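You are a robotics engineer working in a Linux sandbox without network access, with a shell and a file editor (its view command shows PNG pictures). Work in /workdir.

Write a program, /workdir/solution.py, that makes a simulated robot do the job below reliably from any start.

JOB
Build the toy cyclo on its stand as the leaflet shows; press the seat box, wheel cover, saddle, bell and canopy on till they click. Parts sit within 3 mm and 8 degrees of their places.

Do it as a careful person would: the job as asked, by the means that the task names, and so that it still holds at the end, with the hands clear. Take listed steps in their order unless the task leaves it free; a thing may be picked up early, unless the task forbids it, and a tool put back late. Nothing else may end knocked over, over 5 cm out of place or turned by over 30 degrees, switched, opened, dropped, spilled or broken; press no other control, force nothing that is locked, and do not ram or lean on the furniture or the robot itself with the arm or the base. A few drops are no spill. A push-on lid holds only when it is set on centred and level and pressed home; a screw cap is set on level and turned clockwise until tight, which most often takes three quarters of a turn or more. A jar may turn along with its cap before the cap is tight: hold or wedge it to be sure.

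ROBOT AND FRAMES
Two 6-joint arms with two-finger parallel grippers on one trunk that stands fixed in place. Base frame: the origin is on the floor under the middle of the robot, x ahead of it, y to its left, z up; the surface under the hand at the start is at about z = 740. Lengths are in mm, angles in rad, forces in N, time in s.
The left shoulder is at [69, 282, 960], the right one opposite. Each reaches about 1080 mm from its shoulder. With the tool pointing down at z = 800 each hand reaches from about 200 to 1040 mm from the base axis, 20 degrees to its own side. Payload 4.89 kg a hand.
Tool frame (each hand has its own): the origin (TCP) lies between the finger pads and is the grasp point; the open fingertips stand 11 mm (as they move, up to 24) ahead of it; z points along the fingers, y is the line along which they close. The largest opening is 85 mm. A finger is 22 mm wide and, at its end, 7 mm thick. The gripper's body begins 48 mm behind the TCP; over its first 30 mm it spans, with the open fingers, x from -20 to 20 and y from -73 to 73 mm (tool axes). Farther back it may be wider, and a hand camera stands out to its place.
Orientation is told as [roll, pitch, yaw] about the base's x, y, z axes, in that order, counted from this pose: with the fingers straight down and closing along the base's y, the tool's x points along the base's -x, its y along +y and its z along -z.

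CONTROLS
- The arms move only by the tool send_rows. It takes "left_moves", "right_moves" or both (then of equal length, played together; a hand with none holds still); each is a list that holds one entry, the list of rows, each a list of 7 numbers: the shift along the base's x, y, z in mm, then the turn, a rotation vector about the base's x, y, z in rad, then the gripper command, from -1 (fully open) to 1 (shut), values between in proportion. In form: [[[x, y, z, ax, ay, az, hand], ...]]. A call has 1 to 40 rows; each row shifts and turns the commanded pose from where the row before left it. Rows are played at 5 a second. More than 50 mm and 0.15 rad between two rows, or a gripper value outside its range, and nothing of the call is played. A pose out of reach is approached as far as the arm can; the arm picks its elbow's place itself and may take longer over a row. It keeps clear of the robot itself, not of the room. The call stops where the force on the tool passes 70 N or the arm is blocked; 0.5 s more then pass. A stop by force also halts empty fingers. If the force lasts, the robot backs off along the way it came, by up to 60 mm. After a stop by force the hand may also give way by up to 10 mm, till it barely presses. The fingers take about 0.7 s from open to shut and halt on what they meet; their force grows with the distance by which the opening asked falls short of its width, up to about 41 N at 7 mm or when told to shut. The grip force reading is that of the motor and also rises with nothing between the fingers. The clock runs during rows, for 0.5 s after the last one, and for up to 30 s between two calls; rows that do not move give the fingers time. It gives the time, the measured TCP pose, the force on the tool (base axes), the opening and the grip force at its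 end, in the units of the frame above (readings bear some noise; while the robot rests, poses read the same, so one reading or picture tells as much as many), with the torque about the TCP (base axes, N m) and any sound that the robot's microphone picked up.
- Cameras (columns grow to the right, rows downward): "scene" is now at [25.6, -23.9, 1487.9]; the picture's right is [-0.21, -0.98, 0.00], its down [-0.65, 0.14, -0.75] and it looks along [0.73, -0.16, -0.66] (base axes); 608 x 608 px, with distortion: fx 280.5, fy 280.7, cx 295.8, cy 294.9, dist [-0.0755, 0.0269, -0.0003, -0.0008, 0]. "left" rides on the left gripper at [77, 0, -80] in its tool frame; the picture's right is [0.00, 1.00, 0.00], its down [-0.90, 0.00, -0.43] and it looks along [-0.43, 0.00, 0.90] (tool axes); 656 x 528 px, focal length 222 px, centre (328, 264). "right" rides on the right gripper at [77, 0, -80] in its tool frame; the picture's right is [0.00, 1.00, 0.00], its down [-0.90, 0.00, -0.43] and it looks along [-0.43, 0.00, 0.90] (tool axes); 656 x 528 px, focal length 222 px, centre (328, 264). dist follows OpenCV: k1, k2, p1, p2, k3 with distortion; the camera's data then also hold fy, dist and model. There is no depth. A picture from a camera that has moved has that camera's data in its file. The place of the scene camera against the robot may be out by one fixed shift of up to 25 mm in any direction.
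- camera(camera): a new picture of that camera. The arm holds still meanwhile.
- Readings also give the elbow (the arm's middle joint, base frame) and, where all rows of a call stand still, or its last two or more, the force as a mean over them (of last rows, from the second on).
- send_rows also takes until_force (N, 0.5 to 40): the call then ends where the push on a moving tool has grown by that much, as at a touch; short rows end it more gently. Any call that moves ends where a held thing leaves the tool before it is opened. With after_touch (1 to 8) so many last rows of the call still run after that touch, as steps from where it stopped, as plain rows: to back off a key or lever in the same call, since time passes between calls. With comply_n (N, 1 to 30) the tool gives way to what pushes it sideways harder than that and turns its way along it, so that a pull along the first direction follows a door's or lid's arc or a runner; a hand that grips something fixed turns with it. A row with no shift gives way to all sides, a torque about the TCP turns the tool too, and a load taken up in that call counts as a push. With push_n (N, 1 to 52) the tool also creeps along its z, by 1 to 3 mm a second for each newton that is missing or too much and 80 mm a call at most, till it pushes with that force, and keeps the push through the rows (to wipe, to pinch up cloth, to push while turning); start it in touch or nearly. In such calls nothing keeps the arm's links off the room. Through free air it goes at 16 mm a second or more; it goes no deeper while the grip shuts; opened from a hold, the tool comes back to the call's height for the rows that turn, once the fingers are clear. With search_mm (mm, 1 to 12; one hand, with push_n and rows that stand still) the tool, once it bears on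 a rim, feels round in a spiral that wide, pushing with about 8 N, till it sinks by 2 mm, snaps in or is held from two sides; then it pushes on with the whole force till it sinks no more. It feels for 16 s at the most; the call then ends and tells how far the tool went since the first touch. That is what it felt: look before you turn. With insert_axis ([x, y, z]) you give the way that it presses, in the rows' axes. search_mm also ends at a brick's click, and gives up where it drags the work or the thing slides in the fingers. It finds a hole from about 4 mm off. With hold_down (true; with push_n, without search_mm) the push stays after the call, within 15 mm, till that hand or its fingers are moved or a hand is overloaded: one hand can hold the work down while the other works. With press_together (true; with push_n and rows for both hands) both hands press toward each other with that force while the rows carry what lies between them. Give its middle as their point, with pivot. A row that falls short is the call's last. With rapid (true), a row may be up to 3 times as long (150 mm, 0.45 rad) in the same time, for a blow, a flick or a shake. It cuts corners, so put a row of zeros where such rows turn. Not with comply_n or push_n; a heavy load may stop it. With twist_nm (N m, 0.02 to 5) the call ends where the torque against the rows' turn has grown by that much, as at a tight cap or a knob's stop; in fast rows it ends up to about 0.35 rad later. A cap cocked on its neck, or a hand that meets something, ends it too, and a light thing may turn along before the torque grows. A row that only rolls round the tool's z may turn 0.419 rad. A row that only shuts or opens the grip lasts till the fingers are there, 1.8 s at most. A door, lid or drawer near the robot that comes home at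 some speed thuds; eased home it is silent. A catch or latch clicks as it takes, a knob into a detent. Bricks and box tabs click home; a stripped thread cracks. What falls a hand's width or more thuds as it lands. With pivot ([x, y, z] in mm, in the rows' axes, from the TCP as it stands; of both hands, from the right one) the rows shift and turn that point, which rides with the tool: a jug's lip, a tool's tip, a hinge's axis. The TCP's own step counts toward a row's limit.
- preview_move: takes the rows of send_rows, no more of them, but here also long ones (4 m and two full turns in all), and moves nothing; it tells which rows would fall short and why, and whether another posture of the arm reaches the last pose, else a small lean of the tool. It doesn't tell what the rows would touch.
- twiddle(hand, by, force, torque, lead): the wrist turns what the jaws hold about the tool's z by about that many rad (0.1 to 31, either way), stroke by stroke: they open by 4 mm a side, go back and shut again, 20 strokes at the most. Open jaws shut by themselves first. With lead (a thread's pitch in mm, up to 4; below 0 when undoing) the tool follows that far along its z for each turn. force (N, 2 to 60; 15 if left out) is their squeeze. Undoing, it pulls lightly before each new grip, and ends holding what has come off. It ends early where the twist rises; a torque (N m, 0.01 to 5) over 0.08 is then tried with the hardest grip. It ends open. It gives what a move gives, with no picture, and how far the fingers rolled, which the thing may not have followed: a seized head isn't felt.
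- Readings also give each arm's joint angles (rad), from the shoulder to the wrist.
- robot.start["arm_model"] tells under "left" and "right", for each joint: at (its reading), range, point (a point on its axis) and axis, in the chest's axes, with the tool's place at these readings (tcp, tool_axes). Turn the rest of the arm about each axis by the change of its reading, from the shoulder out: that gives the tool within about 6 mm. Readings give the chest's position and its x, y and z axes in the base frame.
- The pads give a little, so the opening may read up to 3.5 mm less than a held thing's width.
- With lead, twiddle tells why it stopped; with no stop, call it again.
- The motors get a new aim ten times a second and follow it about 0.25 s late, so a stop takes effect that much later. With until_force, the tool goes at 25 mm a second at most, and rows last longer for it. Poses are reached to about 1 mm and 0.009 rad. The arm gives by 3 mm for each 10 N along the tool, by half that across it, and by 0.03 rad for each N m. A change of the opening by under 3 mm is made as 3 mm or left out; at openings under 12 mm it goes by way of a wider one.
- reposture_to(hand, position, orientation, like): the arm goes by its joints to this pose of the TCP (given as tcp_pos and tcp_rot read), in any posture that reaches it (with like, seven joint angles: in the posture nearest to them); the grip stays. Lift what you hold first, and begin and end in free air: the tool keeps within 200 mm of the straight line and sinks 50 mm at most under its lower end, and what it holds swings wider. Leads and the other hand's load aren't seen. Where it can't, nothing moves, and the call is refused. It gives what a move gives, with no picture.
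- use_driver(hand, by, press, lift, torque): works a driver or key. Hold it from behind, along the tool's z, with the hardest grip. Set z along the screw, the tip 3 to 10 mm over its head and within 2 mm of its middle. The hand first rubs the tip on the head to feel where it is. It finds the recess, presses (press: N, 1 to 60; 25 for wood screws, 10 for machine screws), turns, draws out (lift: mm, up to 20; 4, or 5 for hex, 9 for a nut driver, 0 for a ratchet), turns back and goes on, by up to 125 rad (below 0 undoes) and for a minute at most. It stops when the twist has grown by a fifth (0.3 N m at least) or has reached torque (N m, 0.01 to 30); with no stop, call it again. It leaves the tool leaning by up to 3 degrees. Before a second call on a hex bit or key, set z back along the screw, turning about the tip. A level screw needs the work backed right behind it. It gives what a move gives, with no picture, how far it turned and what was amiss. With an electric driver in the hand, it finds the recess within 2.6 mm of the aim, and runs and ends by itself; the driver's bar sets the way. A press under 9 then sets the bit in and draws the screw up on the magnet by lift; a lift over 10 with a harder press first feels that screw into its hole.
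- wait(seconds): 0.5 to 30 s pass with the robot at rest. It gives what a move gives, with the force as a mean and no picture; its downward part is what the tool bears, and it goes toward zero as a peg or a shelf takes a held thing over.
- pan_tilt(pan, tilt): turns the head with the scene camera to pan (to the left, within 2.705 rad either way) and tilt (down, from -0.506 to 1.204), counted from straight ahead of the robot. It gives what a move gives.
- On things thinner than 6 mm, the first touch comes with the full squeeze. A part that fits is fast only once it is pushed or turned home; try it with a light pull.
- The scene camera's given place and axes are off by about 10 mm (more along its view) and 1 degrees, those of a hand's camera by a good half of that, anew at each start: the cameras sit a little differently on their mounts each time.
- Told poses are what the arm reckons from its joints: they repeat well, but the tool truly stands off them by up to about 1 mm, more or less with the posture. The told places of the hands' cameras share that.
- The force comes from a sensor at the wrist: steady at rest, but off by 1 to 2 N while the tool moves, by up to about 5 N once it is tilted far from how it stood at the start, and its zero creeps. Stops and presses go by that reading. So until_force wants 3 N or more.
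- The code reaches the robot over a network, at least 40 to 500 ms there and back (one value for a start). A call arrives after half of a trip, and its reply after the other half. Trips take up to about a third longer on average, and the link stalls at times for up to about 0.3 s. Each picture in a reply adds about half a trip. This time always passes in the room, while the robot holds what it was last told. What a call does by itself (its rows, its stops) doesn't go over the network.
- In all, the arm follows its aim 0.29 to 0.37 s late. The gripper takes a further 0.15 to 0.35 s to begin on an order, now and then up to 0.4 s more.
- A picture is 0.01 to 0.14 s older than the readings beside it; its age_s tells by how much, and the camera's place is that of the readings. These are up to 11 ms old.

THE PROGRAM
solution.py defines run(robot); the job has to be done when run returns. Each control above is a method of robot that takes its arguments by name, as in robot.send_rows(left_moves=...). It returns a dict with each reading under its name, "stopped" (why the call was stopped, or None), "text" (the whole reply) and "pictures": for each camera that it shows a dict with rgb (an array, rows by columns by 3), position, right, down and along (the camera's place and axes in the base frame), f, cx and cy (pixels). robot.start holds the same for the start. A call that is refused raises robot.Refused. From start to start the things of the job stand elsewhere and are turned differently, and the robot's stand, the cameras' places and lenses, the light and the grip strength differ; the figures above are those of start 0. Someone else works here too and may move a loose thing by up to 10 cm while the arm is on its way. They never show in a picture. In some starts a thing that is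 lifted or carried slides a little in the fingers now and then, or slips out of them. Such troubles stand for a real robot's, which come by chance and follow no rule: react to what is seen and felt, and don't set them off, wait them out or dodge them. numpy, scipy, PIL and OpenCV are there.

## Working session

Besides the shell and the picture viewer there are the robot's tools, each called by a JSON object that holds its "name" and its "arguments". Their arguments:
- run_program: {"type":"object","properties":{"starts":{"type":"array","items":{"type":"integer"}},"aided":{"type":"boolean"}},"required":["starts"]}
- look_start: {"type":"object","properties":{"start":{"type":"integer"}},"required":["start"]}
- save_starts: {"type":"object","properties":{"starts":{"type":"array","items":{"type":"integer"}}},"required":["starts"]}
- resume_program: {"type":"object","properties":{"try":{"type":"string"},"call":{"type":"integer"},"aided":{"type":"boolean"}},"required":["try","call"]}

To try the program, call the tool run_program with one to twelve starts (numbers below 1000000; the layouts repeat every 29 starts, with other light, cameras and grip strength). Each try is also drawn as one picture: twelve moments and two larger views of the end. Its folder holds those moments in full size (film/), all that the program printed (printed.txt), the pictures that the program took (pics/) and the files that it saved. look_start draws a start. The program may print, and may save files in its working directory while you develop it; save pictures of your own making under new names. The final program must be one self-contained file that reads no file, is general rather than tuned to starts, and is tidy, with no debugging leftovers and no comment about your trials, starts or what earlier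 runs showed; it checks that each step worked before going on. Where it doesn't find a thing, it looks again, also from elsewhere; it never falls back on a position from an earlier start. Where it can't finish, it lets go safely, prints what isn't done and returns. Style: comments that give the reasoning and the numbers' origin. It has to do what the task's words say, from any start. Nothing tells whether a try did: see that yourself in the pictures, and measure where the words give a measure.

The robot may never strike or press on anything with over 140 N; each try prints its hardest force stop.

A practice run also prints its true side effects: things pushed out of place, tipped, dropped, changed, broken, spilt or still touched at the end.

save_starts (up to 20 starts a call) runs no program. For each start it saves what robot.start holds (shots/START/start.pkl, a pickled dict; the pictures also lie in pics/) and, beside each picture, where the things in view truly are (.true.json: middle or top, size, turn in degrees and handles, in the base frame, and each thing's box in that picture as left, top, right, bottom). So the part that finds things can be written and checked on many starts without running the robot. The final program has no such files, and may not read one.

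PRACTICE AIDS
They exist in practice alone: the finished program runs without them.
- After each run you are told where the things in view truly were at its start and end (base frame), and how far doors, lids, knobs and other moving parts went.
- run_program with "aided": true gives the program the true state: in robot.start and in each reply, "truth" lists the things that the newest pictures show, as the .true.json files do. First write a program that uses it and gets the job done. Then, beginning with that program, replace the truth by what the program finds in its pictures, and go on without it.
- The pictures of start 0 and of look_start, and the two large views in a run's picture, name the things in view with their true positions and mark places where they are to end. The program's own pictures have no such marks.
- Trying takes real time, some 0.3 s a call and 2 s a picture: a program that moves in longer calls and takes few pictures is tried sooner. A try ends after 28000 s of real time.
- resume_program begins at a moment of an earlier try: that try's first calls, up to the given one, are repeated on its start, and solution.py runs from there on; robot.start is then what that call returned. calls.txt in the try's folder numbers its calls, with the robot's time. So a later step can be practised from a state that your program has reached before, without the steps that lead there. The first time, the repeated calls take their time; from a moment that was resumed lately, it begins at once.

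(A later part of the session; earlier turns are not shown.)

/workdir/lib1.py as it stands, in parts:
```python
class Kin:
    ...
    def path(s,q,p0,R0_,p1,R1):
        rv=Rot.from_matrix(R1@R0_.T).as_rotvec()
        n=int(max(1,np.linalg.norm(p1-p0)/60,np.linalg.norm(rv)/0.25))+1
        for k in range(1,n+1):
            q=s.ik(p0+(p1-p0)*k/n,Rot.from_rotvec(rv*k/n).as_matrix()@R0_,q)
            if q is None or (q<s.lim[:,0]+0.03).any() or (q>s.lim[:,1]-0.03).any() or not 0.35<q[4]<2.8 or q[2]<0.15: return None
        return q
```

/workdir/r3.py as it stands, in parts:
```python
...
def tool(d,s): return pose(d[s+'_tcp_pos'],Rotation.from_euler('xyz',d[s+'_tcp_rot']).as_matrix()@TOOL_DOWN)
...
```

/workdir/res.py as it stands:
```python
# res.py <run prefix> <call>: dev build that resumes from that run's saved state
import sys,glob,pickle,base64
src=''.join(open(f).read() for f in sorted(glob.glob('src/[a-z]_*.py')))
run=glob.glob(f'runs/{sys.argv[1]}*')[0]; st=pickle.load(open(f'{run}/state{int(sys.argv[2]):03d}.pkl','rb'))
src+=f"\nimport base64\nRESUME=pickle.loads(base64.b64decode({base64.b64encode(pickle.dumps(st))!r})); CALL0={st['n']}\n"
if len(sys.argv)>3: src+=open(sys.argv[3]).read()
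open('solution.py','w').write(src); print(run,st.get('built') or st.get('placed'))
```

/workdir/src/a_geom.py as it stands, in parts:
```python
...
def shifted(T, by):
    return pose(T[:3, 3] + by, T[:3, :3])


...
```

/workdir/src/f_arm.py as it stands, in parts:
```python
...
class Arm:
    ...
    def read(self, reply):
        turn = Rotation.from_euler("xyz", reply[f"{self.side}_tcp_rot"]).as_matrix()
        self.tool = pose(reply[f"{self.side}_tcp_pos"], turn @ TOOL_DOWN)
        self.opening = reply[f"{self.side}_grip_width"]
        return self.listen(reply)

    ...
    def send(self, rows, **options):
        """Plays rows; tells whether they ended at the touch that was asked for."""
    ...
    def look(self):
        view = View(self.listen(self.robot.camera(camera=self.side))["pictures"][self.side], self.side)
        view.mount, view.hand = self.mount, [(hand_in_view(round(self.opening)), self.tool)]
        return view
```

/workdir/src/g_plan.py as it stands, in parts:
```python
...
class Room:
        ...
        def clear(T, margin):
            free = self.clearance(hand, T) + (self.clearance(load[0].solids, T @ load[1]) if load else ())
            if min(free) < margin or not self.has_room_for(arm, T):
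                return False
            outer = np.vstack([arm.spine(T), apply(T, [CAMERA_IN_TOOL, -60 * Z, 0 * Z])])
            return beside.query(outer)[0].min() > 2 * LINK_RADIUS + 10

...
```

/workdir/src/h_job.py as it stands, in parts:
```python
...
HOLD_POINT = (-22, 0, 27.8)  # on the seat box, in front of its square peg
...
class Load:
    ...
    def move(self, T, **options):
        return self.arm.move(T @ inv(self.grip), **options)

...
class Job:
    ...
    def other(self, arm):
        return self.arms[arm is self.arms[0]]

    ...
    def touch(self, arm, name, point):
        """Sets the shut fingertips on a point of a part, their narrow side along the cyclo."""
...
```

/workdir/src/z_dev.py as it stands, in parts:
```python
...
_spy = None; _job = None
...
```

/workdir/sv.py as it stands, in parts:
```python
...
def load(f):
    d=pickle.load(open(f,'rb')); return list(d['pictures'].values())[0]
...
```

```bash
cd /workdir && cat runs/020_start59/printed.txt | cut -c1-220 | head -150; ls runs/020_start59 | head -30; cat dev.py
```

```text
   mounts ['[ 3.2  3.6 -4.7] [0.3 0.3 0.2]', '[ 3.   8.2 -1.8] [-0.   0.   0.1]'] stand [720.4 121.8 740. ] [  0.    0.  -89.9]
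[28] frame: left FINAL w=21.8 open 36/42 tilt 0/0 cost 1.5 at [558. 429.] (2.0s)
[48] front wheel pair: left FINAL w=9.3 open 29/29 tilt 15/0 cost 1.4 at [865. 374.] (0.7s)
   [67] seat front wheel pair [-0.51  0.86 -1.28] [ 1.09 -0.05 -0.46] sup 0.69/250
[67] pedal crank: left FINAL w=36 open 56/56 tilt 15/0 cost 1.9 at [676. 375.] (1.3s)
   [82] grip [0.35 0.14 0.34] [-0.2  0.1  0.1] shift [ 1.12  0.09 -0.18] sup 0.42/0 0.43/1 0.41/0 0.40/-0 0.40/-2 of 112
[87] single wheel: left FINAL w=9.3 open 29/29 tilt 15/0 cost 2.0 at [760. 375.] (1.5s)
   [102] grip [-0.54 -0.28 -0.1 ] [ 0.57 -0.29  0.53] shift [-0.29 -0.54 -0.22] sup 0.43/2 0.44/2 0.47/4 0.30/-3 0.27/-4 of 47
[107] seat box: right FINAL w=67.6 open 85/82 tilt 0/0 cost 1.6 at [ 688. -480.] (1.4s)
   HEARD 133 snap 12
[135] wheel cover: left FINAL w=46.8 open 67/67 tilt 7/7 cost 1.9 at [898.  17.] (0.1s)
   HEARD 169 snap 30
[172] footrest: right FINAL w=53.6 open 74/74 tilt 0/0 cost 1.8 at [ 785. -231.] (0.9s)
[192] saddle: right via [555.  -52.2 740. ] [  0.   0. -90.] w=43.2 open 63/63 tilt 46/45 cost 7.2 at [ 577. -196.] (1.6s)
[209] saddle: right FINAL w=43.2 open 63/63 tilt 0/0 cost 0.9 at [555. -52.] (0.1s)
   HEARD 235 snap 22
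[237] seat pad: right FINAL w=49.6 open 70/64 tilt 0/0 cost 1.5 at [ 832. -446.] (0.6s)
[256] handlebar: right FINAL w=19.8 open 40/40 tilt 0/0 cost 2.1 at [ 766. -341.] (1.0s)
[277] bell: right FINAL w=17.9 open 38/38 tilt 0/0 cost 1.8 at [ 685. -198.] (8.2s)
   HEARD 300 snap 8
[302] backrest: right FINAL w=53.8 open 74/74 tilt 0/0 cost 1.0 at [ 950. -349.] (0.1s)
[322] canopy: left FINAL w=53.8 open 74/74 tilt 0/0 cost 1.3 at [911. 199.] (0.2s)
   [326] find canopy (1 views, 1, 0s) area 0.95 edges 0.98/341 [911.3 205.7 740. ] [-0.  -0.  87.1] mid [911. 206. 750.] {'centre': [911.0, 199.0, 749.0], 'yaw': -93.0, 'tilt': 0}
canopy: the canopy isn't where it was
   [333] find canopy (3 views, 1, 1s) area 0.76 edges 0.84/808 [911.4 199.1 739.9] [ -0.   -0.  -92.9] mid [911. 199. 749.] {'centre': [911.0, 199.0, 749.0], 'yaw': -93.0, 'tilt': 0}
[333] canopy: left FINAL w=53.8 open 74/74 tilt 0/0 cost 1.3 at [911. 199.] (0.2s)
   [337] find canopy (1 views, 1, 0s) area 0.92 edges 0.97/343 [910.9 205.6 740. ] [-0. -0. 87.] mid [911. 206. 750.] {'centre': [911.0, 199.0, 749.0], 'yaw': -93.0, 'tilt': 0}
canopy: the canopy isn't where it was
   [344] find canopy (3 views, 1, 1s) area 0.75 edges 0.84/807 [911.2 199.3 739.8] [ -0.   -0.  -92.8] mid [911. 199. 749.] {'centre': [911.0, 199.0, 749.0], 'yaw': -93.0, 'tilt': 0}
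[344] canopy: left FINAL w=53.8 open 74/74 tilt 0/0 cost 1.3 at [911. 199.] (0.2s)
   [348] find canopy (1 views, 1, 0s) area 0.90 edges 0.96/344 [910.8 205.6 739.9] [-0.  -0.  87.1] mid [911. 206. 749.] {'centre': [911.0, 199.0, 749.0], 'yaw': -93.0, 'tilt': 0}
canopy: the canopy isn't where it was
   [355] find canopy (3 views, 1, 1s) area 0.79 edges 0.84/808 [911.4 199.1 739.8] [ -0.   -0.  -92.9] mid [911. 199. 749.] {'centre': [911.0, 199.0, 749.0], 'yaw': -93.0, 'tilt': 0}
[355] canopy: left FINAL w=53.8 open 74/74 tilt 0/0 cost 1.3 at [911. 199.] (0.2s)
   HEARD 375 snap, pop 22
   HEARD 376 snap 30
   [381] seat canopy [-6.24  0.04 -2.89] [ 0.3  -5.14  0.1 ] sup 0.96/461
   [384] seat canopy [-6.46 -0.13 -2.55] [ 0.18 -3.5   0.04] sup 0.95/433
   [394] seat canopy [-6.44 -0.62 -2.86] [-0.04 -4.19  0.04] sup 0.96/428
   [397] seat canopy [-6.25 -0.61 -2.98] [ 0.32 -4.86  0.02] sup 0.97/435
   [407] seat canopy [-6.55 -0.64 -2.76] [-0.12 -4.12  0.02] sup 0.96/427
   [410] seat canopy [-6.08 -0.78 -3.24] [ 0.28 -5.16  0.09] sup 0.97/434
   [420] seat canopy [-6.51 -0.13 -2.64] [-0.3  -4.55  0.04] sup 0.97/434
   [423] seat canopy [-6.47 -0.19 -2.36] [ 0.19 -4.2   0.05] sup 0.96/434
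   [433] seat canopy [-6.48 -0.49 -2.79] [ 0.77 -4.7   0.06] sup 0.97/426
   [436] seat canopy [-6.24 -0.66 -2.78] [-0.14 -4.6   0.06] sup 0.96/433
   [446] seat canopy [-6.61  0.08 -2.44] [ 0.36 -4.34  0.07] sup 0.96/431
   [449] seat canopy [-6.29 -0.17 -2.54] [ 0.24 -4.97  0.1 ] sup 0.97/430
   [459] seat canopy [-6.42 -0.5  -2.82] [ 0.25 -4.52  0.02] sup 0.96/429
   [462] seat canopy [-6.33 -0.59 -2.62] [ 0.02 -5.2   0.08] sup 0.96/434
   [472] seat canopy [-6.47 -0.37 -2.86] [ 0.64 -4.67  0.1 ] sup 0.97/426
   [475] seat canopy [-6.46 -0.6  -2.38] [ 0.   -4.76  0.04] sup 0.96/433
   [485] seat canopy [-6.49 -0.13 -2.93] [-0.02 -4.53  0.05] sup 0.97/430
   [488] seat canopy [-6.48 -0.1  -2.78] [ 0.25 -4.76  0.11] sup 0.96/436
   [498] seat canopy [-6.65 -0.34 -2.36] [ 0.14 -4.26  0.14] sup 0.96/433
gave up on the canopy
Not done: canopy.
calls 499 sim 1112s real 1213s off: ['backrest [-0.4  3.8  0.5] tilt 4', 'canopy [-0.4  7.2 -2.5] tilt 4']
calls.txt
film
film.png
look004.pkl
look006.pkl
look008.pkl
look010.pkl
look012.pkl
look014.pkl
look016.pkl
look018.pkl
look021.pkl
look023.pkl
look026.pkl
look028.pkl
look032.pkl
look035.pkl
look040.pkl
look043.pkl
look048.pkl
look052.pkl
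look055.pkl
look059.pkl
look062.pkl
look067.pkl
look070.pkl
look073.pkl
look079.pkl
look082.pkl
look087.pkl
import pickle,glob,json,sys,os,time
for _f in sorted(glob.glob('/workdir/src/[a-y]_*.py')): exec(compile(open(_f).read(),_f,'exec'))
np.set_printoptions(precision=2,suppress=True,linewidth=170)
def loadview(f):
    d=pickle.load(open(f,'rb')); side,p=list(d['pictures'].items())[0]
    v=View(p,side); v.d=d; v.name=os.path.basename(f)[:-4]; return v
def tile(ims,cols):
    h=max(i.shape[0] for i in ims); w=max(i.shape[1] for i in ims)
    ims=[np.pad(i,((0,h-i.shape[0]),(0,w-i.shape[1]),(0,0))) for i in ims]
    while len(ims)%cols: ims.append(np.zeros_like(ims[0]))
    return np.vstack([np.hstack(ims[i:i+cols]) for i in range(0,len(ims),cols)])
def yawpose(x,y,z,deg): return pose((x,y,z),rot(Z*deg*DEG))
def survey(s):
    out,te,ts=pickle.load(open(f'/workdir/runs/008_start{s}/survey.pkl','rb'))
    views=[]
    for side,p,tool,op in out:
        v=View(p,side); v.hand=[(hand_in_view(round(op)),tool)]; views.append(v)
    return views,te
def truth_poses(te):
    P={}
    for n,t in te.items():
        n={'cyclo frame':'frame'}.get(n,n); c=np.array(t['centre']); R=rot(Z*t['yaw']*DEG)
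        if n=='leaflet':
            R=rot(Z*(t['yaw']-90)*DEG); P[n]=pose(np.r_[c[:2],740]+R@(96.5,0,0),R); continue
        if n=='saddle' and t['tilt']>45: continue
        if n in('single wheel','pedal crank','front wheel pair'): P[n]=pose(c,R@rot(-15*DEG*Y)); continue
        m=SHAPES[n].middle
        P[n]=pose(np.r_[c[:2],740]-R@(m[0],m[1],0),R)
    if 'single wheel' in P: P['rack']=yawpose(*P['single wheel'][:2,3],740,-90)
    return P
def overlay(v,poses,S=1,crop=None,names=None):
    im=cv2.resize(v.rgb[:,:,::-1].clip(0,255).astype('u1'),None,fx=S,fy=S,interpolation=cv2.INTER_CUBIC)
    for n,T in poses.items():
        if names and n not in names: continue
        pts,ac,due,cr=outline(v,SHAPES[n],T,[(SHAPES[m],U) for m,U in poses.items() if m!=n])
        for p,c in zip((v.project(apply(T,pts))+0.5)*S,cr):
            x,y=int(p[0]),int(p[1]); im[y:y+1+(S>2),x:x+1+(S>2)]=(255,255,0) if c else (255,0,255)
    if crop is not None: im=im[int(crop[1]*S):int(crop[3]*S),int(crop[0]*S):int(crop[2]*S)]
    return im
def show(T): return f"{np.round(T[:3,3],1)} {np.round(Rotation.from_matrix(T[:3,:3]).as_euler('xyz',degrees=True),1)}"
STARTS=[29,32,34,36,37,40,42,45,51,52]
```

```bash
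cd /workdir && ls runs/020_start64/film runs/020_start64/*.pkl | tr '\n' ' ' | sed 's#runs/020_start64/##g'; sed -n 150,212p runs/020_start64/calls.txt | cut -c1-200; awk '$1>=150 && $1<=210' runs/020_start64/track.txt
```

```text
look004.pkl look006.pkl look008.pkl look010.pkl look012.pkl look014.pkl look016.pkl look018.pkl look021.pkl look023.pkl look026.pkl look028.pkl look032.pkl look035.pkl look039.pkl look042.pkl look047.pkl look051.pkl look054.pkl look059.pkl look062.pkl look067.pkl look070.pkl look073.pkl look078.pkl look081.pkl look086.pkl look090.pkl look093.pkl look099.pkl look102.pkl look107.pkl look112.pkl look115.pkl look120.pkl look123.pkl look128.pkl look140.pkl look143.pkl look148.pkl look151.pkl look156.pkl look213.pkl look216.pkl look221.pkl look229.pkl look232.pkl look235.pkl look238.pkl look244.pkl look247.pkl look253.pkl look256.pkl look259.pkl look264.pkl look267.pkl look272.pkl look328.pkl look331.pkl look336.pkl look344.pkl look347.pkl look353.pkl look356.pkl look358.pkl look363.pkl look366.pkl look369.pkl look374.pkl look377.pkl look382.pkl look438.pkl look441.pkl look447.pkl look455.pkl look458.pkl look464.pkl look467.pkl look472.pkl look475.pkl look478.pkl look483.pkl look486.pkl look491.pkl state028.pkl state047.pkl state067.pkl state086.pkl state107.pkl state128.pkl state137.pkl state156.pkl state173.pkl state191.pkl state209.pkl state229.pkl state232.pkl state253.pkl state272.pkl state288.pkl state306.pkl state324.pkl state363.pkl state382.pkl state398.pkl state416.pkl state434.pkl state472.pkl  film: 00_0s.png 01_63s.png 02_89s.png 03_141s.png 04_207s.png 05_267s.png 06_372s.png 07_461s.png 08_650s.png 09_894s.png 10_997s.png 11_1133s.png 150 377.4 s send_rows
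151 377.6 s camera
152 378.9 s send_rows
153 381.4 s send_rows
154 383.2 s send_rows
155 385.1 s send_rows
156 385.3 s camera
157 387.4 s send_rows
158 392.9 s send_rows
159 394.0 s send_rows
160 396.6 s send_rows
161 398.4 s send_rows
162 400.5 s send_rows
163 404.4 s send_rows
164 405.6 s send_rows
165 408.3 s send_rows
166 410.0 s send_rows
167 411.7 s send_rows
168 413.4 s send_rows
169 415.1 s send_rows
170 416.7 s send_rows
171 418.3 s send_rows
172 420.4 s send_rows
173 422.4 s send_rows
174 423.7 s send_rows
175 425.2 s send_rows
176 426.3 s send_rows
177 429.2 s send_rows
178 431.0 s send_rows
179 432.3 s send_rows
180 433.9 s send_rows
181 435.0 s send_rows
182 437.6 s send_rows
183 439.2 s send_rows
184 440.9 s send_rows
185 442.5 s send_rows
186 444.3 s send_rows
187 445.9 s send_rows
188 447.6 s send_rows
189 449.2 s send_rows
190 452.2 s send_rows
191 454.3 s send_rows
192 455.5 s send_rows
193 457.0 s send_rows
194 458.1 s send_rows
195 460.7 s send_rows
196 462.5 s send_rows
197 463.8 s send_rows
198 465.3 s send_rows
199 466.3 s send_rows
200 468.9 s send_rows
201 470.6 s send_rows
202 472.2 s send_rows
203 473.9 s send_rows
204 475.6 s send_rows
205 477.2 s send_rows
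206 478.9 s send_rows
207 480.6 s send_rows
208 482.6 s send_rows
209 484.8 s send_rows
210 491.1 s send_rows
211 496.0 s send_rows
212 498.1 s send_rows
150 right 0 0 0.689 -0.28 -45.247 619.7 -113.1 850.5 -0.2 0.2 0.3 46.8
152 right 0 0 -0.154 0.035 -0.644 619.4 -113.0 849.1 0.2 -0.5 0.1 46.8
153 right 0 0 0.146 -0.065 -11.444 619.6 -112.9 838.5 0.0 0.0 0.4 46.8
154 right 0 0 0.0 0.0 0.0 619.6 -112.9 838.4 0.0 0.0 0.5 66.8
155 right 0 0 0.35 -0.001 69.999 620.1 -113.3 907.9 0.0 -0.1 -0.5 66.8
157 left 0 0 0.0 0.0 0.0 400.2 489.4 1060.4 -0.5 0.0 -0.1 0.0
158 left 0 0 219.297 -387.712 -183.396 619.4 101.2 877.2 -0.2 -0.1 0.0 0.0
159 left 0 0 0.097 0.488 -13.196 619.7 102.0 864.1 -0.4 0.1 -0.2 0.0
160 left 1 0 -0.203 -0.312 -16.096 619.5 102.1 854.0 -0.3 0.1 0.1 0.0
161 left 0 1 0.0 0.0 0.0 619.8 102.7 852.0 -3.7 5.7 24.5 0.0
162 right 0 0 0.0 0.0 0.0 619.7 -113.2 907.8 -0.1 -0.4 -0.6 0.0
163 right 0 0 -0.078 -0.117 -16.181 620.0 -112.9 892.1 -0.1 -0.4 0.2 0.0
164 right 0 0 -0.378 -0.417 -13.481 619.4 -113.6 878.4 0.1 0.0 0.4 0.0
165 right 1 0 0.222 0.283 -15.781 619.3 -113.4 867.5 0.0 0.0 0.7 0.0
166 right 0 1 0.0 0.0 0.0 619.2 -113.3 867.1 -0.2 -0.7 8.5 0.0
167 right 0 1 0.0 0.0 0.0 619.4 -113.3 867.0 -1.1 -1.3 12.6 0.0
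168 right 0 1 0.0 0.0 0.0 619.5 -113.3 867.0 -2.0 -1.8 15.0 0.0
169 right 0 1 0.0 0.0 0.0 619.9 -113.0 866.7 -3.2 -1.9 21.1 0.0
170 right 0 1 0.0 0.0 0.0 619.6 -113.6 865.8 -5.3 -3.2 30.2 0.0
171 right 0 1 0.0 0.0 0.0 619.7 -113.6 865.8 -7.2 -4.2 39.0 0.0
172 right 0 0 0.0 0.0 60.0 619.3 -113.2 907.7 0.1 -0.2 -0.7 0.0
173 left 0 0 0.0 0.0 60.0 619.6 102.2 900.0 -0.5 -0.1 -1.2 0.0
174 left 0 0 0.0 0.0 0.0 619.5 102.1 900.5 -0.4 0.0 -1.0 0.0
175 left 0 0 -0.003 -0.412 -23.496 619.3 102.1 877.1 -0.2 -0.1 -0.3 0.0
176 left 0 0 0.197 -0.412 -13.096 619.7 101.1 863.9 -0.5 0.0 -0.6 0.0
177 left 1 0 -0.203 0.588 -15.896 619.8 102.6 852.1 -0.4 0.3 0.3 0.0
178 left 0 1 0.0 0.0 0.0 619.8 102.7 852.0 -6.3 3.2 24.4 0.0
179 right 0 0 0.0 0.0 0.0 619.2 -113.3 907.7 -0.1 0.0 -0.6 0.0
180 right 0 0 0.422 -0.017 -16.081 619.7 -113.4 891.8 -0.3 0.3 0.2 0.0
181 right 0 0 -0.078 0.083 -13.181 619.3 -113.7 879.1 0.0 0.2 0.3 0.0
182 right 1 0 0.322 0.383 -16.481 619.2 -113.8 867.6 0.0 0.2 0.4 0.0
183 right 0 1 0.0 0.0 0.0 619.7 -113.6 867.2 -1.0 -0.6 8.2 0.0
184 right 0 1 0.0 0.0 0.0 619.7 -113.5 867.1 -2.1 -1.2 12.7 0.0
185 right 0 1 0.0 0.0 0.0 619.8 -113.3 866.9 -2.2 -1.2 15.2 0.0
186 right 0 1 0.0 0.0 0.0 619.6 -113.2 866.1 -4.5 -2.3 22.3 0.0
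187 right 0 1 0.0 0.0 0.0 619.7 -113.2 866.0 -5.7 -2.9 30.4 0.0
188 right 0 1 0.0 0.0 0.0 619.9 -113.2 865.9 -8.2 -4.2 41.3 0.0
189 right 0 1 0.0 0.0 0.0 620.4 -113.3 865.6 -10.2 -5.5 52.1 0.0
190 right 0 0 0.0 0.0 60.0 620.1 -113.2 902.1 -0.1 -0.2 -0.3 0.0
191 left 0 0 0.0 0.0 60.0 619.1 102.3 900.6 -0.5 0.2 -1.0 0.0
192 left 0 0 0.0 0.0 0.0 619.1 102.3 900.5 -0.4 0.1 -0.9 0.0
193 left 0 0 0.397 -0.612 -23.496 619.9 101.7 877.5 -0.4 0.0 -0.1 0.0
194 left 0 0 -0.403 -0.012 -13.496 619.9 101.6 863.7 -0.3 0.2 -0.2 0.0
195 left 1 0 -0.403 0.088 -15.696 619.8 102.0 853.7 -0.2 0.8 0.1 0.0
196 left 0 1 0.0 0.0 0.0 620.1 102.9 851.9 -3.7 6.0 24.2 0.0
197 right 0 0 0.0 0.0 0.0 620.1 -113.2 902.0 -0.3 -0.1 -0.4 0.0
198 right 0 0 -0.478 -0.117 -10.381 619.3 -113.1 891.8 -0.4 0.2 0.5 0.0
199 right 0 0 0.322 -0.217 -13.181 620.2 -113.2 879.0 -0.3 -0.2 0.3 0.0
200 right 1 0 -0.578 -0.117 -16.381 618.9 -113.6 867.4 0.1 0.1 0.5 0.0
201 right 0 1 0.0 0.0 0.0 619.4 -113.6 867.2 -0.6 -0.7 8.4 0.0
202 right 0 1 0.0 0.0 0.0 619.4 -113.5 867.1 -1.8 -1.1 12.6 0.0
203 right 0 1 0.0 0.0 0.0 619.4 -113.5 867.1 -2.2 -1.3 15.2 0.0
204 right 0 1 0.0 0.0 0.0 619.1 -113.4 866.0 -4.1 -2.8 22.3 0.0
205 right 0 1 0.0 0.0 0.0 619.1 -113.4 865.9 -5.7 -3.1 30.3 0.0
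206 right 0 1 0.0 0.0 0.0 619.1 -113.4 865.8 -7.7 -4.1 39.5 0.0
207 right 0 1 0.0 0.0 0.0 619.2 -113.5 865.7 -10.1 -5.2 52.7 0.0
208 right 0 0 0.0 0.0 60.0 618.8 -113.4 903.0 0.2 0.0 -0.4 0.0
209 left 0 0 0.0 0.0 60.0 619.2 101.5 900.3 -0.5 -0.2 -0.8 0.0
210 left 0 0 -219.2 388.5 159.7 400.8 489.9 1060.0 0.0 -0.4 -0.5 0.0
```

View /workdir/runs/020_start64/film.png

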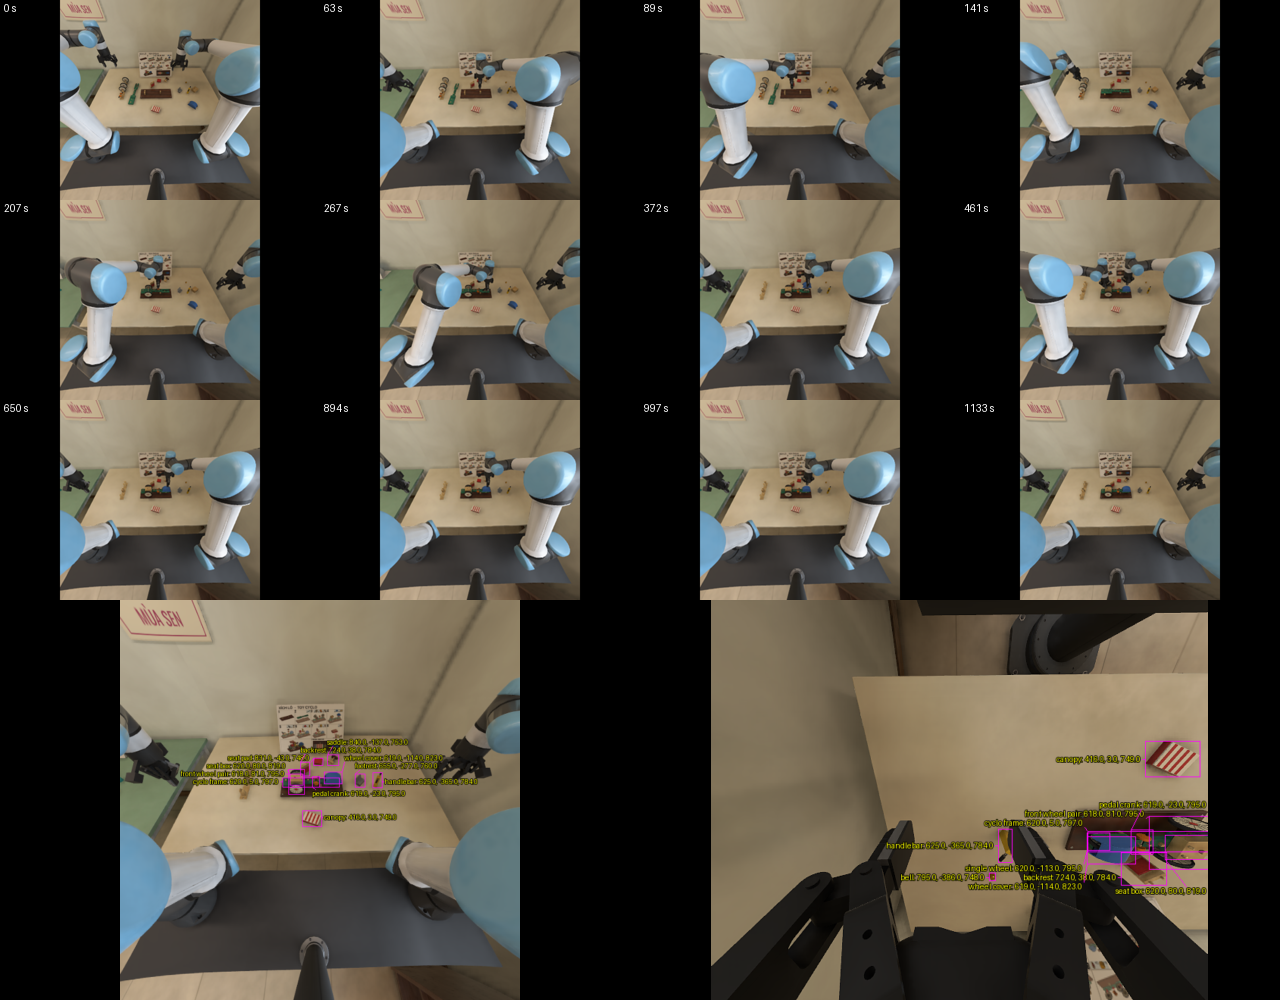

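```bash
cd /workdir && cat > t16.py <<'E'
import glob,re,pickle,numpy as np,os
for run in sorted(glob.glob('runs/01[5-9]*')+glob.glob('runs/02*')):
    if not os.path.exists(run+'/track.txt'): continue
    txt=open(run+'/printed.txt').read()
    heard={int(m[0]):m[1] for m in re.findall(r'HEARD (\d+) ([a-z, ]+)',txt)}
    rows=[l.split() for l in open(run+'/track.txt')]
    L=sorted(glob.glob(run+'/look*.pkl'))
    if not L: continue
    d=pickle.load(open(L[-1],'rb')); st=d['poses']['stand']
    cy=st[1,3]-235; out=[]; first=None
    for r in rows:
        n=int(r[0]); p=np.array(r[7:10],float); f=np.array(r[10:13],float)
        if abs(p[1]-cy)<4 and abs(p[0]-st[0,3])<4 and 860<p[2]<872 and float(r[13])<1:
            out.append(f"{p[2]:.1f}/{f[2]:.0f}"+('*'+heard[n].strip() if n in heard else '')); last=n; side=r[1]; first=first or n
        elif out:
            tr=None
            for f_ in L:
                if int(f_[-7:-4])>n: tr=pickle.load(open(f_,'rb'))['truth']; break
            print(run[5:],n,side,' '.join(out),heard.get(n,''),'stand',st[:2,3].round(1), tr and {k:(tr[k]['centre'],tr[k]['yaw'],tr[k]['tilt']) for k in ('wheel cover','single wheel','cyclo frame') if k in tr}); out=[]
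E
python3 t16.py
```

```text
015_start32 196 right 867.5/2 867.3/9 867.2/13 867.1/15 867.0/22 866.0/28*snap  stand [619.7 122.3] {'wheel cover': ([621.0, -113.0, 821.0], -90.0, 0), 'single wheel': ([620.0, -113.0, 795.0], 90.0, 15), 'cyclo frame': ([620.0, 5.0, 797.0], -90.0, 0)}
015_start36 170 right 867.1/1 866.9/7 866.8/12 866.7/16 865.8/21*snap  stand [720.1 171.4] {'wheel cover': ([720.0, -64.0, 821.0], 90.0, 0), 'single wheel': ([720.0, -63.0, 795.0], 90.0, 15), 'cyclo frame': ([720.0, 55.0, 797.0], -90.0, 0)}
015_start40 173 right 867.0/1 866.7/9 866.7/11 866.6/15 866.2/23 865.5/29*snap  stand [769.2 -27.9] {'wheel cover': ([771.0, -264.0, 821.0], -90.0, 0), 'single wheel': ([770.0, -263.0, 795.0], 90.0, 15), 'cyclo frame': ([771.0, -145.0, 797.0], -90.0, 0)}
015_start51 193 right 867.3/2 867.0/9 866.9/13 866.8/16 866.7/22 866.0/30*snap pop  stand [819.7  22.2] {'wheel cover': ([820.0, -213.0, 823.0], -90.0, 0), 'single wheel': ([819.0, -214.0, 795.0], 90.0, 15), 'cyclo frame': ([820.0, -95.0, 797.0], -90.0, 0)}
020_start59 171 right 867.8/1 867.5/8 867.4/12 867.3/16 867.1/22 866.1/30*snap 866.1/40  stand [720.4 121.8] {'wheel cover': ([721.0, -114.0, 821.0], -90.0, 0), 'single wheel': ([720.0, -114.0, 795.0], -90.0, 15), 'cyclo frame': ([720.0, 5.0, 797.0], -90.0, 0)}
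020_start60 199 right 867.8/0 867.2/7 867.1/11 866.9/18 865.9/21*snap 865.9/30  stand [570.1 172.3] {'wheel cover': ([570.0, -63.0, 821.0], -90.0, 0), 'single wheel': ([570.0, -63.0, 795.0], 90.0, 15), 'cyclo frame': ([570.0, 56.0, 797.0], -90.0, 0)}
020_start62 170 right 867.5/1 867.1/8 867.0/12 867.0/16 866.9/22 865.9/30*snap 865.8/39  stand [669.8  72.4] {'wheel cover': ([671.0, -163.0, 821.0], -90.0, 0), 'single wheel': ([671.0, -163.0, 795.0], 90.0, 15), 'cyclo frame': ([671.0, -44.0, 797.0], -90.0, 0)}
020_start64 172 right 867.5/1 867.1/8 867.0/13 867.0/15 866.7/21 865.8/30*snap 865.8/39 pop  stand [619.5 121.7] {'wheel cover': ([621.0, -113.0, 823.0], 90.0, 0), 'single wheel': ([620.0, -114.0, 795.0], 90.0, 15), 'cyclo frame': ([620.0, 5.0, 797.0], -90.0, 0)}
020_start64 190 right 867.6/0 867.2/8 867.1/13 866.9/15 866.1/22*snap 866.0/30 865.9/41 865.6/52 pop  stand [619.5 121.7] {'wheel cover': ([621.0, -113.0, 823.0], 90.0, 0), 'single wheel': ([620.0, -114.0, 795.0], 90.0, 15), 'cyclo frame': ([620.0, 5.0, 797.0], -90.0, 0)}
020_start64 208 right 867.4/0 867.2/8 867.1/13 867.1/15 866.0/22*snap 865.9/30 865.8/40 865.7/53 pop  stand [619.5 121.7] {'wheel cover': ([621.0, -113.0, 823.0], 90.0, 0), 'single wheel': ([620.0, -114.0, 795.0], 90.0, 15), 'cyclo frame': ([620.0, 5.0, 797.0], -90.0, 0)}
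020_start64 287 right 867.4/0 867.2/8 867.1/12 867.0/17 866.1/21*snap 866.1/30 pop  stand [619.5 121.7] {'wheel cover': ([621.0, -113.0, 823.0], 90.0, 0), 'single wheel': ([620.0, -113.0, 795.0], -90.0, 15), 'cyclo frame': ([621.0, 5.0, 797.0], -90.0, 0)}
020_start64 305 right 867.7/0 867.2/8 867.1/12 867.1/15 866.2/22*snap 866.1/30 866.0/39 865.9/52 pop  stand [619.5 121.7] {'wheel cover': ([621.0, -113.0, 823.0], 90.0, 0), 'single wheel': ([620.0, -113.0, 795.0], -90.0, 15), 'cyclo frame': ([621.0, 5.0, 797.0], -90.0, 0)}
020_start64 323 right 867.3/1 867.0/8 866.9/12 866.9/17 865.9/22*snap 865.8/30 865.7/41 865.6/52 pop  stand [619.5 121.7] {'wheel cover': ([621.0, -113.0, 823.0], 90.0, 0), 'single wheel': ([620.0, -113.0, 795.0], -90.0, 15), 'cyclo frame': ([621.0, 5.0, 797.0], -90.0, 0)}
020_start64 397 right 867.5/0 867.3/8 867.2/12 867.2/15 866.1/21*snap 866.0/30 pop  stand [619.5 121.7] {'wheel cover': ([621.0, -113.0, 823.0], 90.0, 0), 'single wheel': ([620.0, -113.0, 795.0], 90.0, 15), 'cyclo frame': ([620.0, 5.0, 797.0], -90.0, 0)}
020_start64 415 right 867.7/1 867.2/8 867.0/10 867.0/15 866.2/22*snap 866.1/30 866.0/41 865.9/52 pop  stand [619.5 121.7] {'wheel cover': ([621.0, -113.0, 823.0], 90.0, 0), 'single wheel': ([620.0, -113.0, 795.0], 90.0, 15), 'cyclo frame': ([620.0, 5.0, 797.0], -90.0, 0)}
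020_start64 433 right 867.4/1 867.1/6 867.0/13 866.9/17 866.8/22 866.1/29*snap 866.1/40 865.9/53 pop  stand [619.5 121.7] {'wheel cover': ([621.0, -113.0, 823.0], 90.0, 0), 'single wheel': ([620.0, -113.0, 795.0], 90.0, 15), 'cyclo frame': ([620.0, 5.0, 797.0], -90.0, 0)}
020_start67 176 right 867.5/1 867.2/8 867.1/12 867.0/16 866.6/21 865.9/30*snap 865.8/41 pop  stand [669.6 -28. ] {'wheel cover': ([671.0, -264.0, 821.0], -90.0, 0), 'single wheel': ([671.0, -264.0, 795.0], 90.0, 15), 'cyclo frame': ([670.0, -145.0, 797.0], -90.0, 0)}
020_start67 194 right 867.4/1 867.0/8 866.9/13 866.8/16 866.7/21 866.0/30*snap 866.0/41 865.9/52  stand [669.6 -28. ] {'wheel cover': ([671.0, -264.0, 821.0], -90.0, 0), 'single wheel': ([671.0, -264.0, 795.0], 90.0, 15), 'cyclo frame': ([670.0, -145.0, 797.0], -90.0, 0)}
020_start68 171 right 867.7/2 867.4/8 867.3/12 867.3/16 866.1/20*snap 866.0/30  stand [719.7  72.2] {'wheel cover': ([721.0, -164.0, 821.0], 90.0, 0), 'single wheel': ([721.0, -164.0, 795.0], -90.0, 15), 'cyclo frame': ([720.0, -45.0, 797.0], -90.0, 0)}
```

```bash
cd /workdir && rm -f v/a.png && P="single wheel" RAW=1 N=3 python3 lk.py 020_start64 102 107 148 253 363 472
```

```text
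(no output)
```

View /workdir/v/a.png

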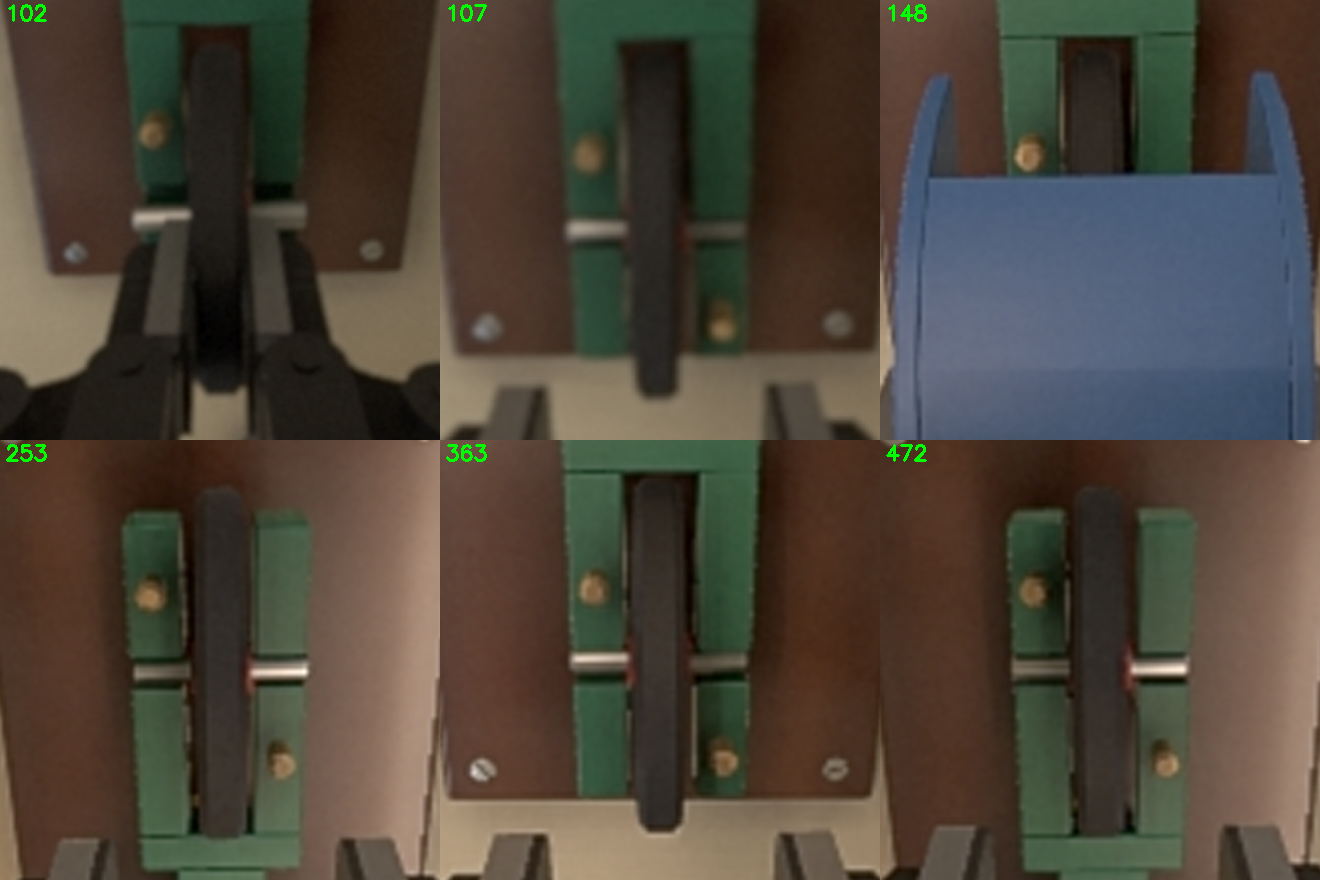

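```bash
cd /workdir && cat > ex.py <<'E'
def _exp(self):
    name='wheel cover'
    holder = min(self.arms, key=lambda a: a.outside * self.poses["stand"][1, 0]); arm = self.other(holder)
    def tr():
        arm.look(); t=_spy.truth; print('   truth', {k:(t[k]['centre'],t[k]['yaw'],t[k]['tilt']) for k in ('wheel cover','single wheel','cyclo frame')})
    self.touch(holder, "seat box", HOLD_POINT)
    holder.send(np.zeros((5, 6)), push_n=25, hold_down=True)
    for pt in ((0,0,42.5),(0,-8,42.5),(0,8,42.5),(-8,0,42),(8,0,42)):
        print('point',pt); self.sounds.clear()
        self.touch(arm, name, pt)
        for f in (8,14,17,20,23,26,30,36):
            if 'snap' in self.sounds: break
            r=arm.read(arm.robot.send_rows(**{f"{arm.side}_moves": [[[0,0,0,0,0,0,1.0]]*4]}, push_n=f)); print('  ',f,arm.tool[:3,3],r[arm.side+'_contact_force'],r[arm.side+'_ft_torque'])
        for f in (18,14,10,7,4,2):
            r=arm.read(arm.robot.send_rows(**{f"{arm.side}_moves": [[[0,0,0,0,0,0,1.0]]*6]}, push_n=f)); print('  ',f,arm.tool[:3,3],r[arm.side+'_contact_force'],r[arm.side+'_ft_torque'])
        arm.move(shifted(arm.tool,5*Z),step=0.5); arm.move(shifted(arm.tool,30*Z),step=10)
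        tr()
        if self.sounds[-1:]==['snap']: print('HOLDS'); break
    holder.move(shifted(holder.tool,60*Z),step=12); tr()
Job.build=_exp
Job.withdraw=lambda s:None
E
python3 res.py 020_start64 156 ex.py
```

```text
runs/020_start64 ['frame', 'front wheel pair', 'pedal crank', 'single wheel', 'seat box', 'wheel cover']
```

{"name": "resume_program", "arguments": {"try": "020_start64", "call": 156, "aided": true}}

```text
start 64: the program ran to its end; ended at 535 s after 80 calls; force stops 0; side effects: none; picture: runs/021_start64/film.png
truly, at the start (base frame, mm): cyclo frame middle [631.0, 245.0, 753.0], turned -6.0 degrees; front wheel pair middle [765.0, 374.0, 786.0], turned -90.0 degrees; pedal crank middle [575.0, 376.0, 786.0], turned -90.0 degrees; single wheel middle [660.0, 376.0, 786.0], turned -90.0 degrees; footrest middle [655.0, -277.0, 760.0], turned -133.0 degrees; handlebar middle [625.0, -365.0, 784.0], turned -123.0 degrees; seat pad middle [831.0, -43.0, 748.0], turned 79.0 degrees; backrest middle [724.0, 38.0, 784.0], turned 39.0 degrees; seat box middle [666.0, -459.0, 759.0], turned 127.0 degrees; wheel cover middle [455.0, -377.0, 761.0], turned -133.0 degrees; saddle middle [840.0, -137.0, 753.0], turned 58.0 degrees; bell middle [795.0, -386.0, 748.0], turned -128.0 degrees; canopy middle [416.0, 3.0, 749.0], turned 69.0 degrees; leaflet middle [1013.0, -1.0, 873.0], turned -89.0 degrees
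truly, at the end (base frame, mm): cyclo frame middle [620.0, 5.0, 797.0], turned -90.0 degrees; front wheel pair middle [620.0, 81.0, 795.0], turned 90.0 degrees; pedal crank middle [620.0, -23.0, 795.0], turned 90.0 degrees; single wheel middle [620.0, -113.0, 795.0], turned 90.0 degrees; footrest middle [655.0, -277.0, 760.0], turned -133.0 degrees; handlebar middle [625.0, -365.0, 784.0], turned -123.0 degrees; seat pad middle [831.0, -43.0, 748.0], turned 79.0 degrees; backrest middle [724.0, 38.0, 784.0], turned 39.0 degrees; seat box middle [620.0, 79.0, 819.0], turned -90.0 degrees; wheel cover middle [621.0, -114.0, 822.0], turned 90.0 degrees; saddle middle [840.0, -137.0, 753.0], turned 58.0 degrees; bell middle [795.0, -386.0, 748.0], turned -128.0 degrees; canopy middle [416.0, 3.0, 749.0], turned 69.0 degrees; leaflet middle [1013.0, -1.0, 873.0], turned -89.0 degrees
.0], -90.0, 0)}
point (0, 8, 42.5)
   8 [ 627.7 -113.   867. ] [-0.3, -0.8, 7.8] [0.02, 0.07, 0.01]
   14 [ 628.  -113.   866.9] [-1.6, -1.6, 14.2] [0.02, 0.15, 0.02]
   17 [ 628.  -113.3  866.8] [-2.6, 0.2, 16.3] [0.04, 0.15, -0.03]
   20 [ 628.1 -113.2  866.7] [-3.3, -0.2, 19.0] [0.07, 0.17, 0.0]
   HEARD 207 snap 23
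   23 [ 628.  -113.4  865.8] [-4.1, -2.1, 21.0] [-0.05, 0.22, 0.01]
   18 [ 628.  -113.3  865.8] [-2.4, -1.5, 16.6] [-0.08, 0.21, 0.0]
   14 [ 628.  -113.3  865.9] [-1.9, -1.2, 12.0] [-0.07, 0.12, 0.01]
   10 [ 628.  -113.3  865.9] [-1.0, -1.4, 9.8] [0.01, 0.13, 0.0]
   7 [ 627.9 -113.3  865.9] [-1.0, -1.0, 8.1] [-0.01, 0.05, 0.01]
   4 [ 627.9 -113.3  865.9] [-0.2, -0.7, 5.4] [-0.01, 0.06, 0.0]
   HEARD 213 pop 2
   2 [ 627.2 -112.9  867.3] [0.7, -0.3, 2.4] [0.05, 0.0, -0.01]
   truth {'wheel cover': ([621.0, -114.0, 823.0], 90.0, 0), 'single wheel': ([620.0, -113.0, 795.0], 90.0, 15), 'cyclo frame': ([621.0, 5.0, 797.0], -90.0, 0)}
point (-8, 0, 42)
   8 [ 620.3 -104.8  866.7] [-0.8, -0.5, 8.0] [-0.02, 0.05, 0.01]
   14 [ 620.4 -104.7  866.5] [-2.6, -1.1, 14.3] [-0.1, 0.06, 0.03]
   17 [ 620.4 -104.8  866.5] [-2.9, 0.9, 16.4] [-0.06, 0.11, 0.01]
   20 [ 620.4 -104.8  866.4] [-3.8, 0.6, 20.6] [-0.07, 0.14, 0.02]
   HEARD 225 snap 23
   23 [ 620.  -105.   865.8] [-4.6, 0.9, 21.4] [-0.08, 0.16, 0.0]
   18 [ 619.9 -105.1  865.9] [-3.4, 0.5, 18.6] [-0.01, 0.12, 0.01]
   14 [ 619.9 -105.1  865.9] [-2.0, 1.2, 14.5] [-0.03, 0.14, 0.0]
   10 [ 619.9 -105.1  866. ] [-1.3, 1.8, 9.8] [-0.04, 0.05, -0.01]
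   7 [ 619.9 -105.1  866. ] [-0.6, 1.7, 7.8] [0.0, 0.05, -0.01]
   4 [ 619.9 -105.1  866. ] [-0.2, -0.5, 5.6] [-0.02, 0.06, -0.01]
   2 [ 619.7 -105.1  866.1] [1.1, -0.1, 2.3] [0.0, -0.05, 0.0]
   truth {'wheel cover': ([621.0, -114.0, 822.0], 90.0, 0), 'single wheel': ([620.0, -113.0, 795.0], 90.0, 15), 'cyclo frame': ([620.0, 5.0, 797.0], -90.0, 0)}
HOLDS
   truth {'wheel cover': ([621.0, -114.0, 822.0], 90.0, 0), 'single wheel': ([620.0, -113.0, 795.0], 90.0, 15), 'cyclo frame': ([620.0, 5.0, 797.0], -90.0, 0)}
Not done: wheel cover, footrest, saddle, seat pad, handlebar, bell, backrest, canopy.
calls 236 sim 535s real 271s off: ['wheel cover [ 1.4 -0.7  0.6] tilt 0', 'footrest [  35.5 -419.6  -60.4] tilt 0', 'saddle [ 220.4 -115.9  -80.9] tilt 90', 'seat pad [ 211.5 -130.7  -88.7] tilt 0', 'handlebar [   5.5 -384.7  -60.8] tilt 0', 'bell [ 175.5 -405.7 -140.4] tilt 0', 'backrest [104.5 -17.1 -88.8] tilt 0', 'canopy [-203.5  -83.7 -168.8] tilt 0']
```

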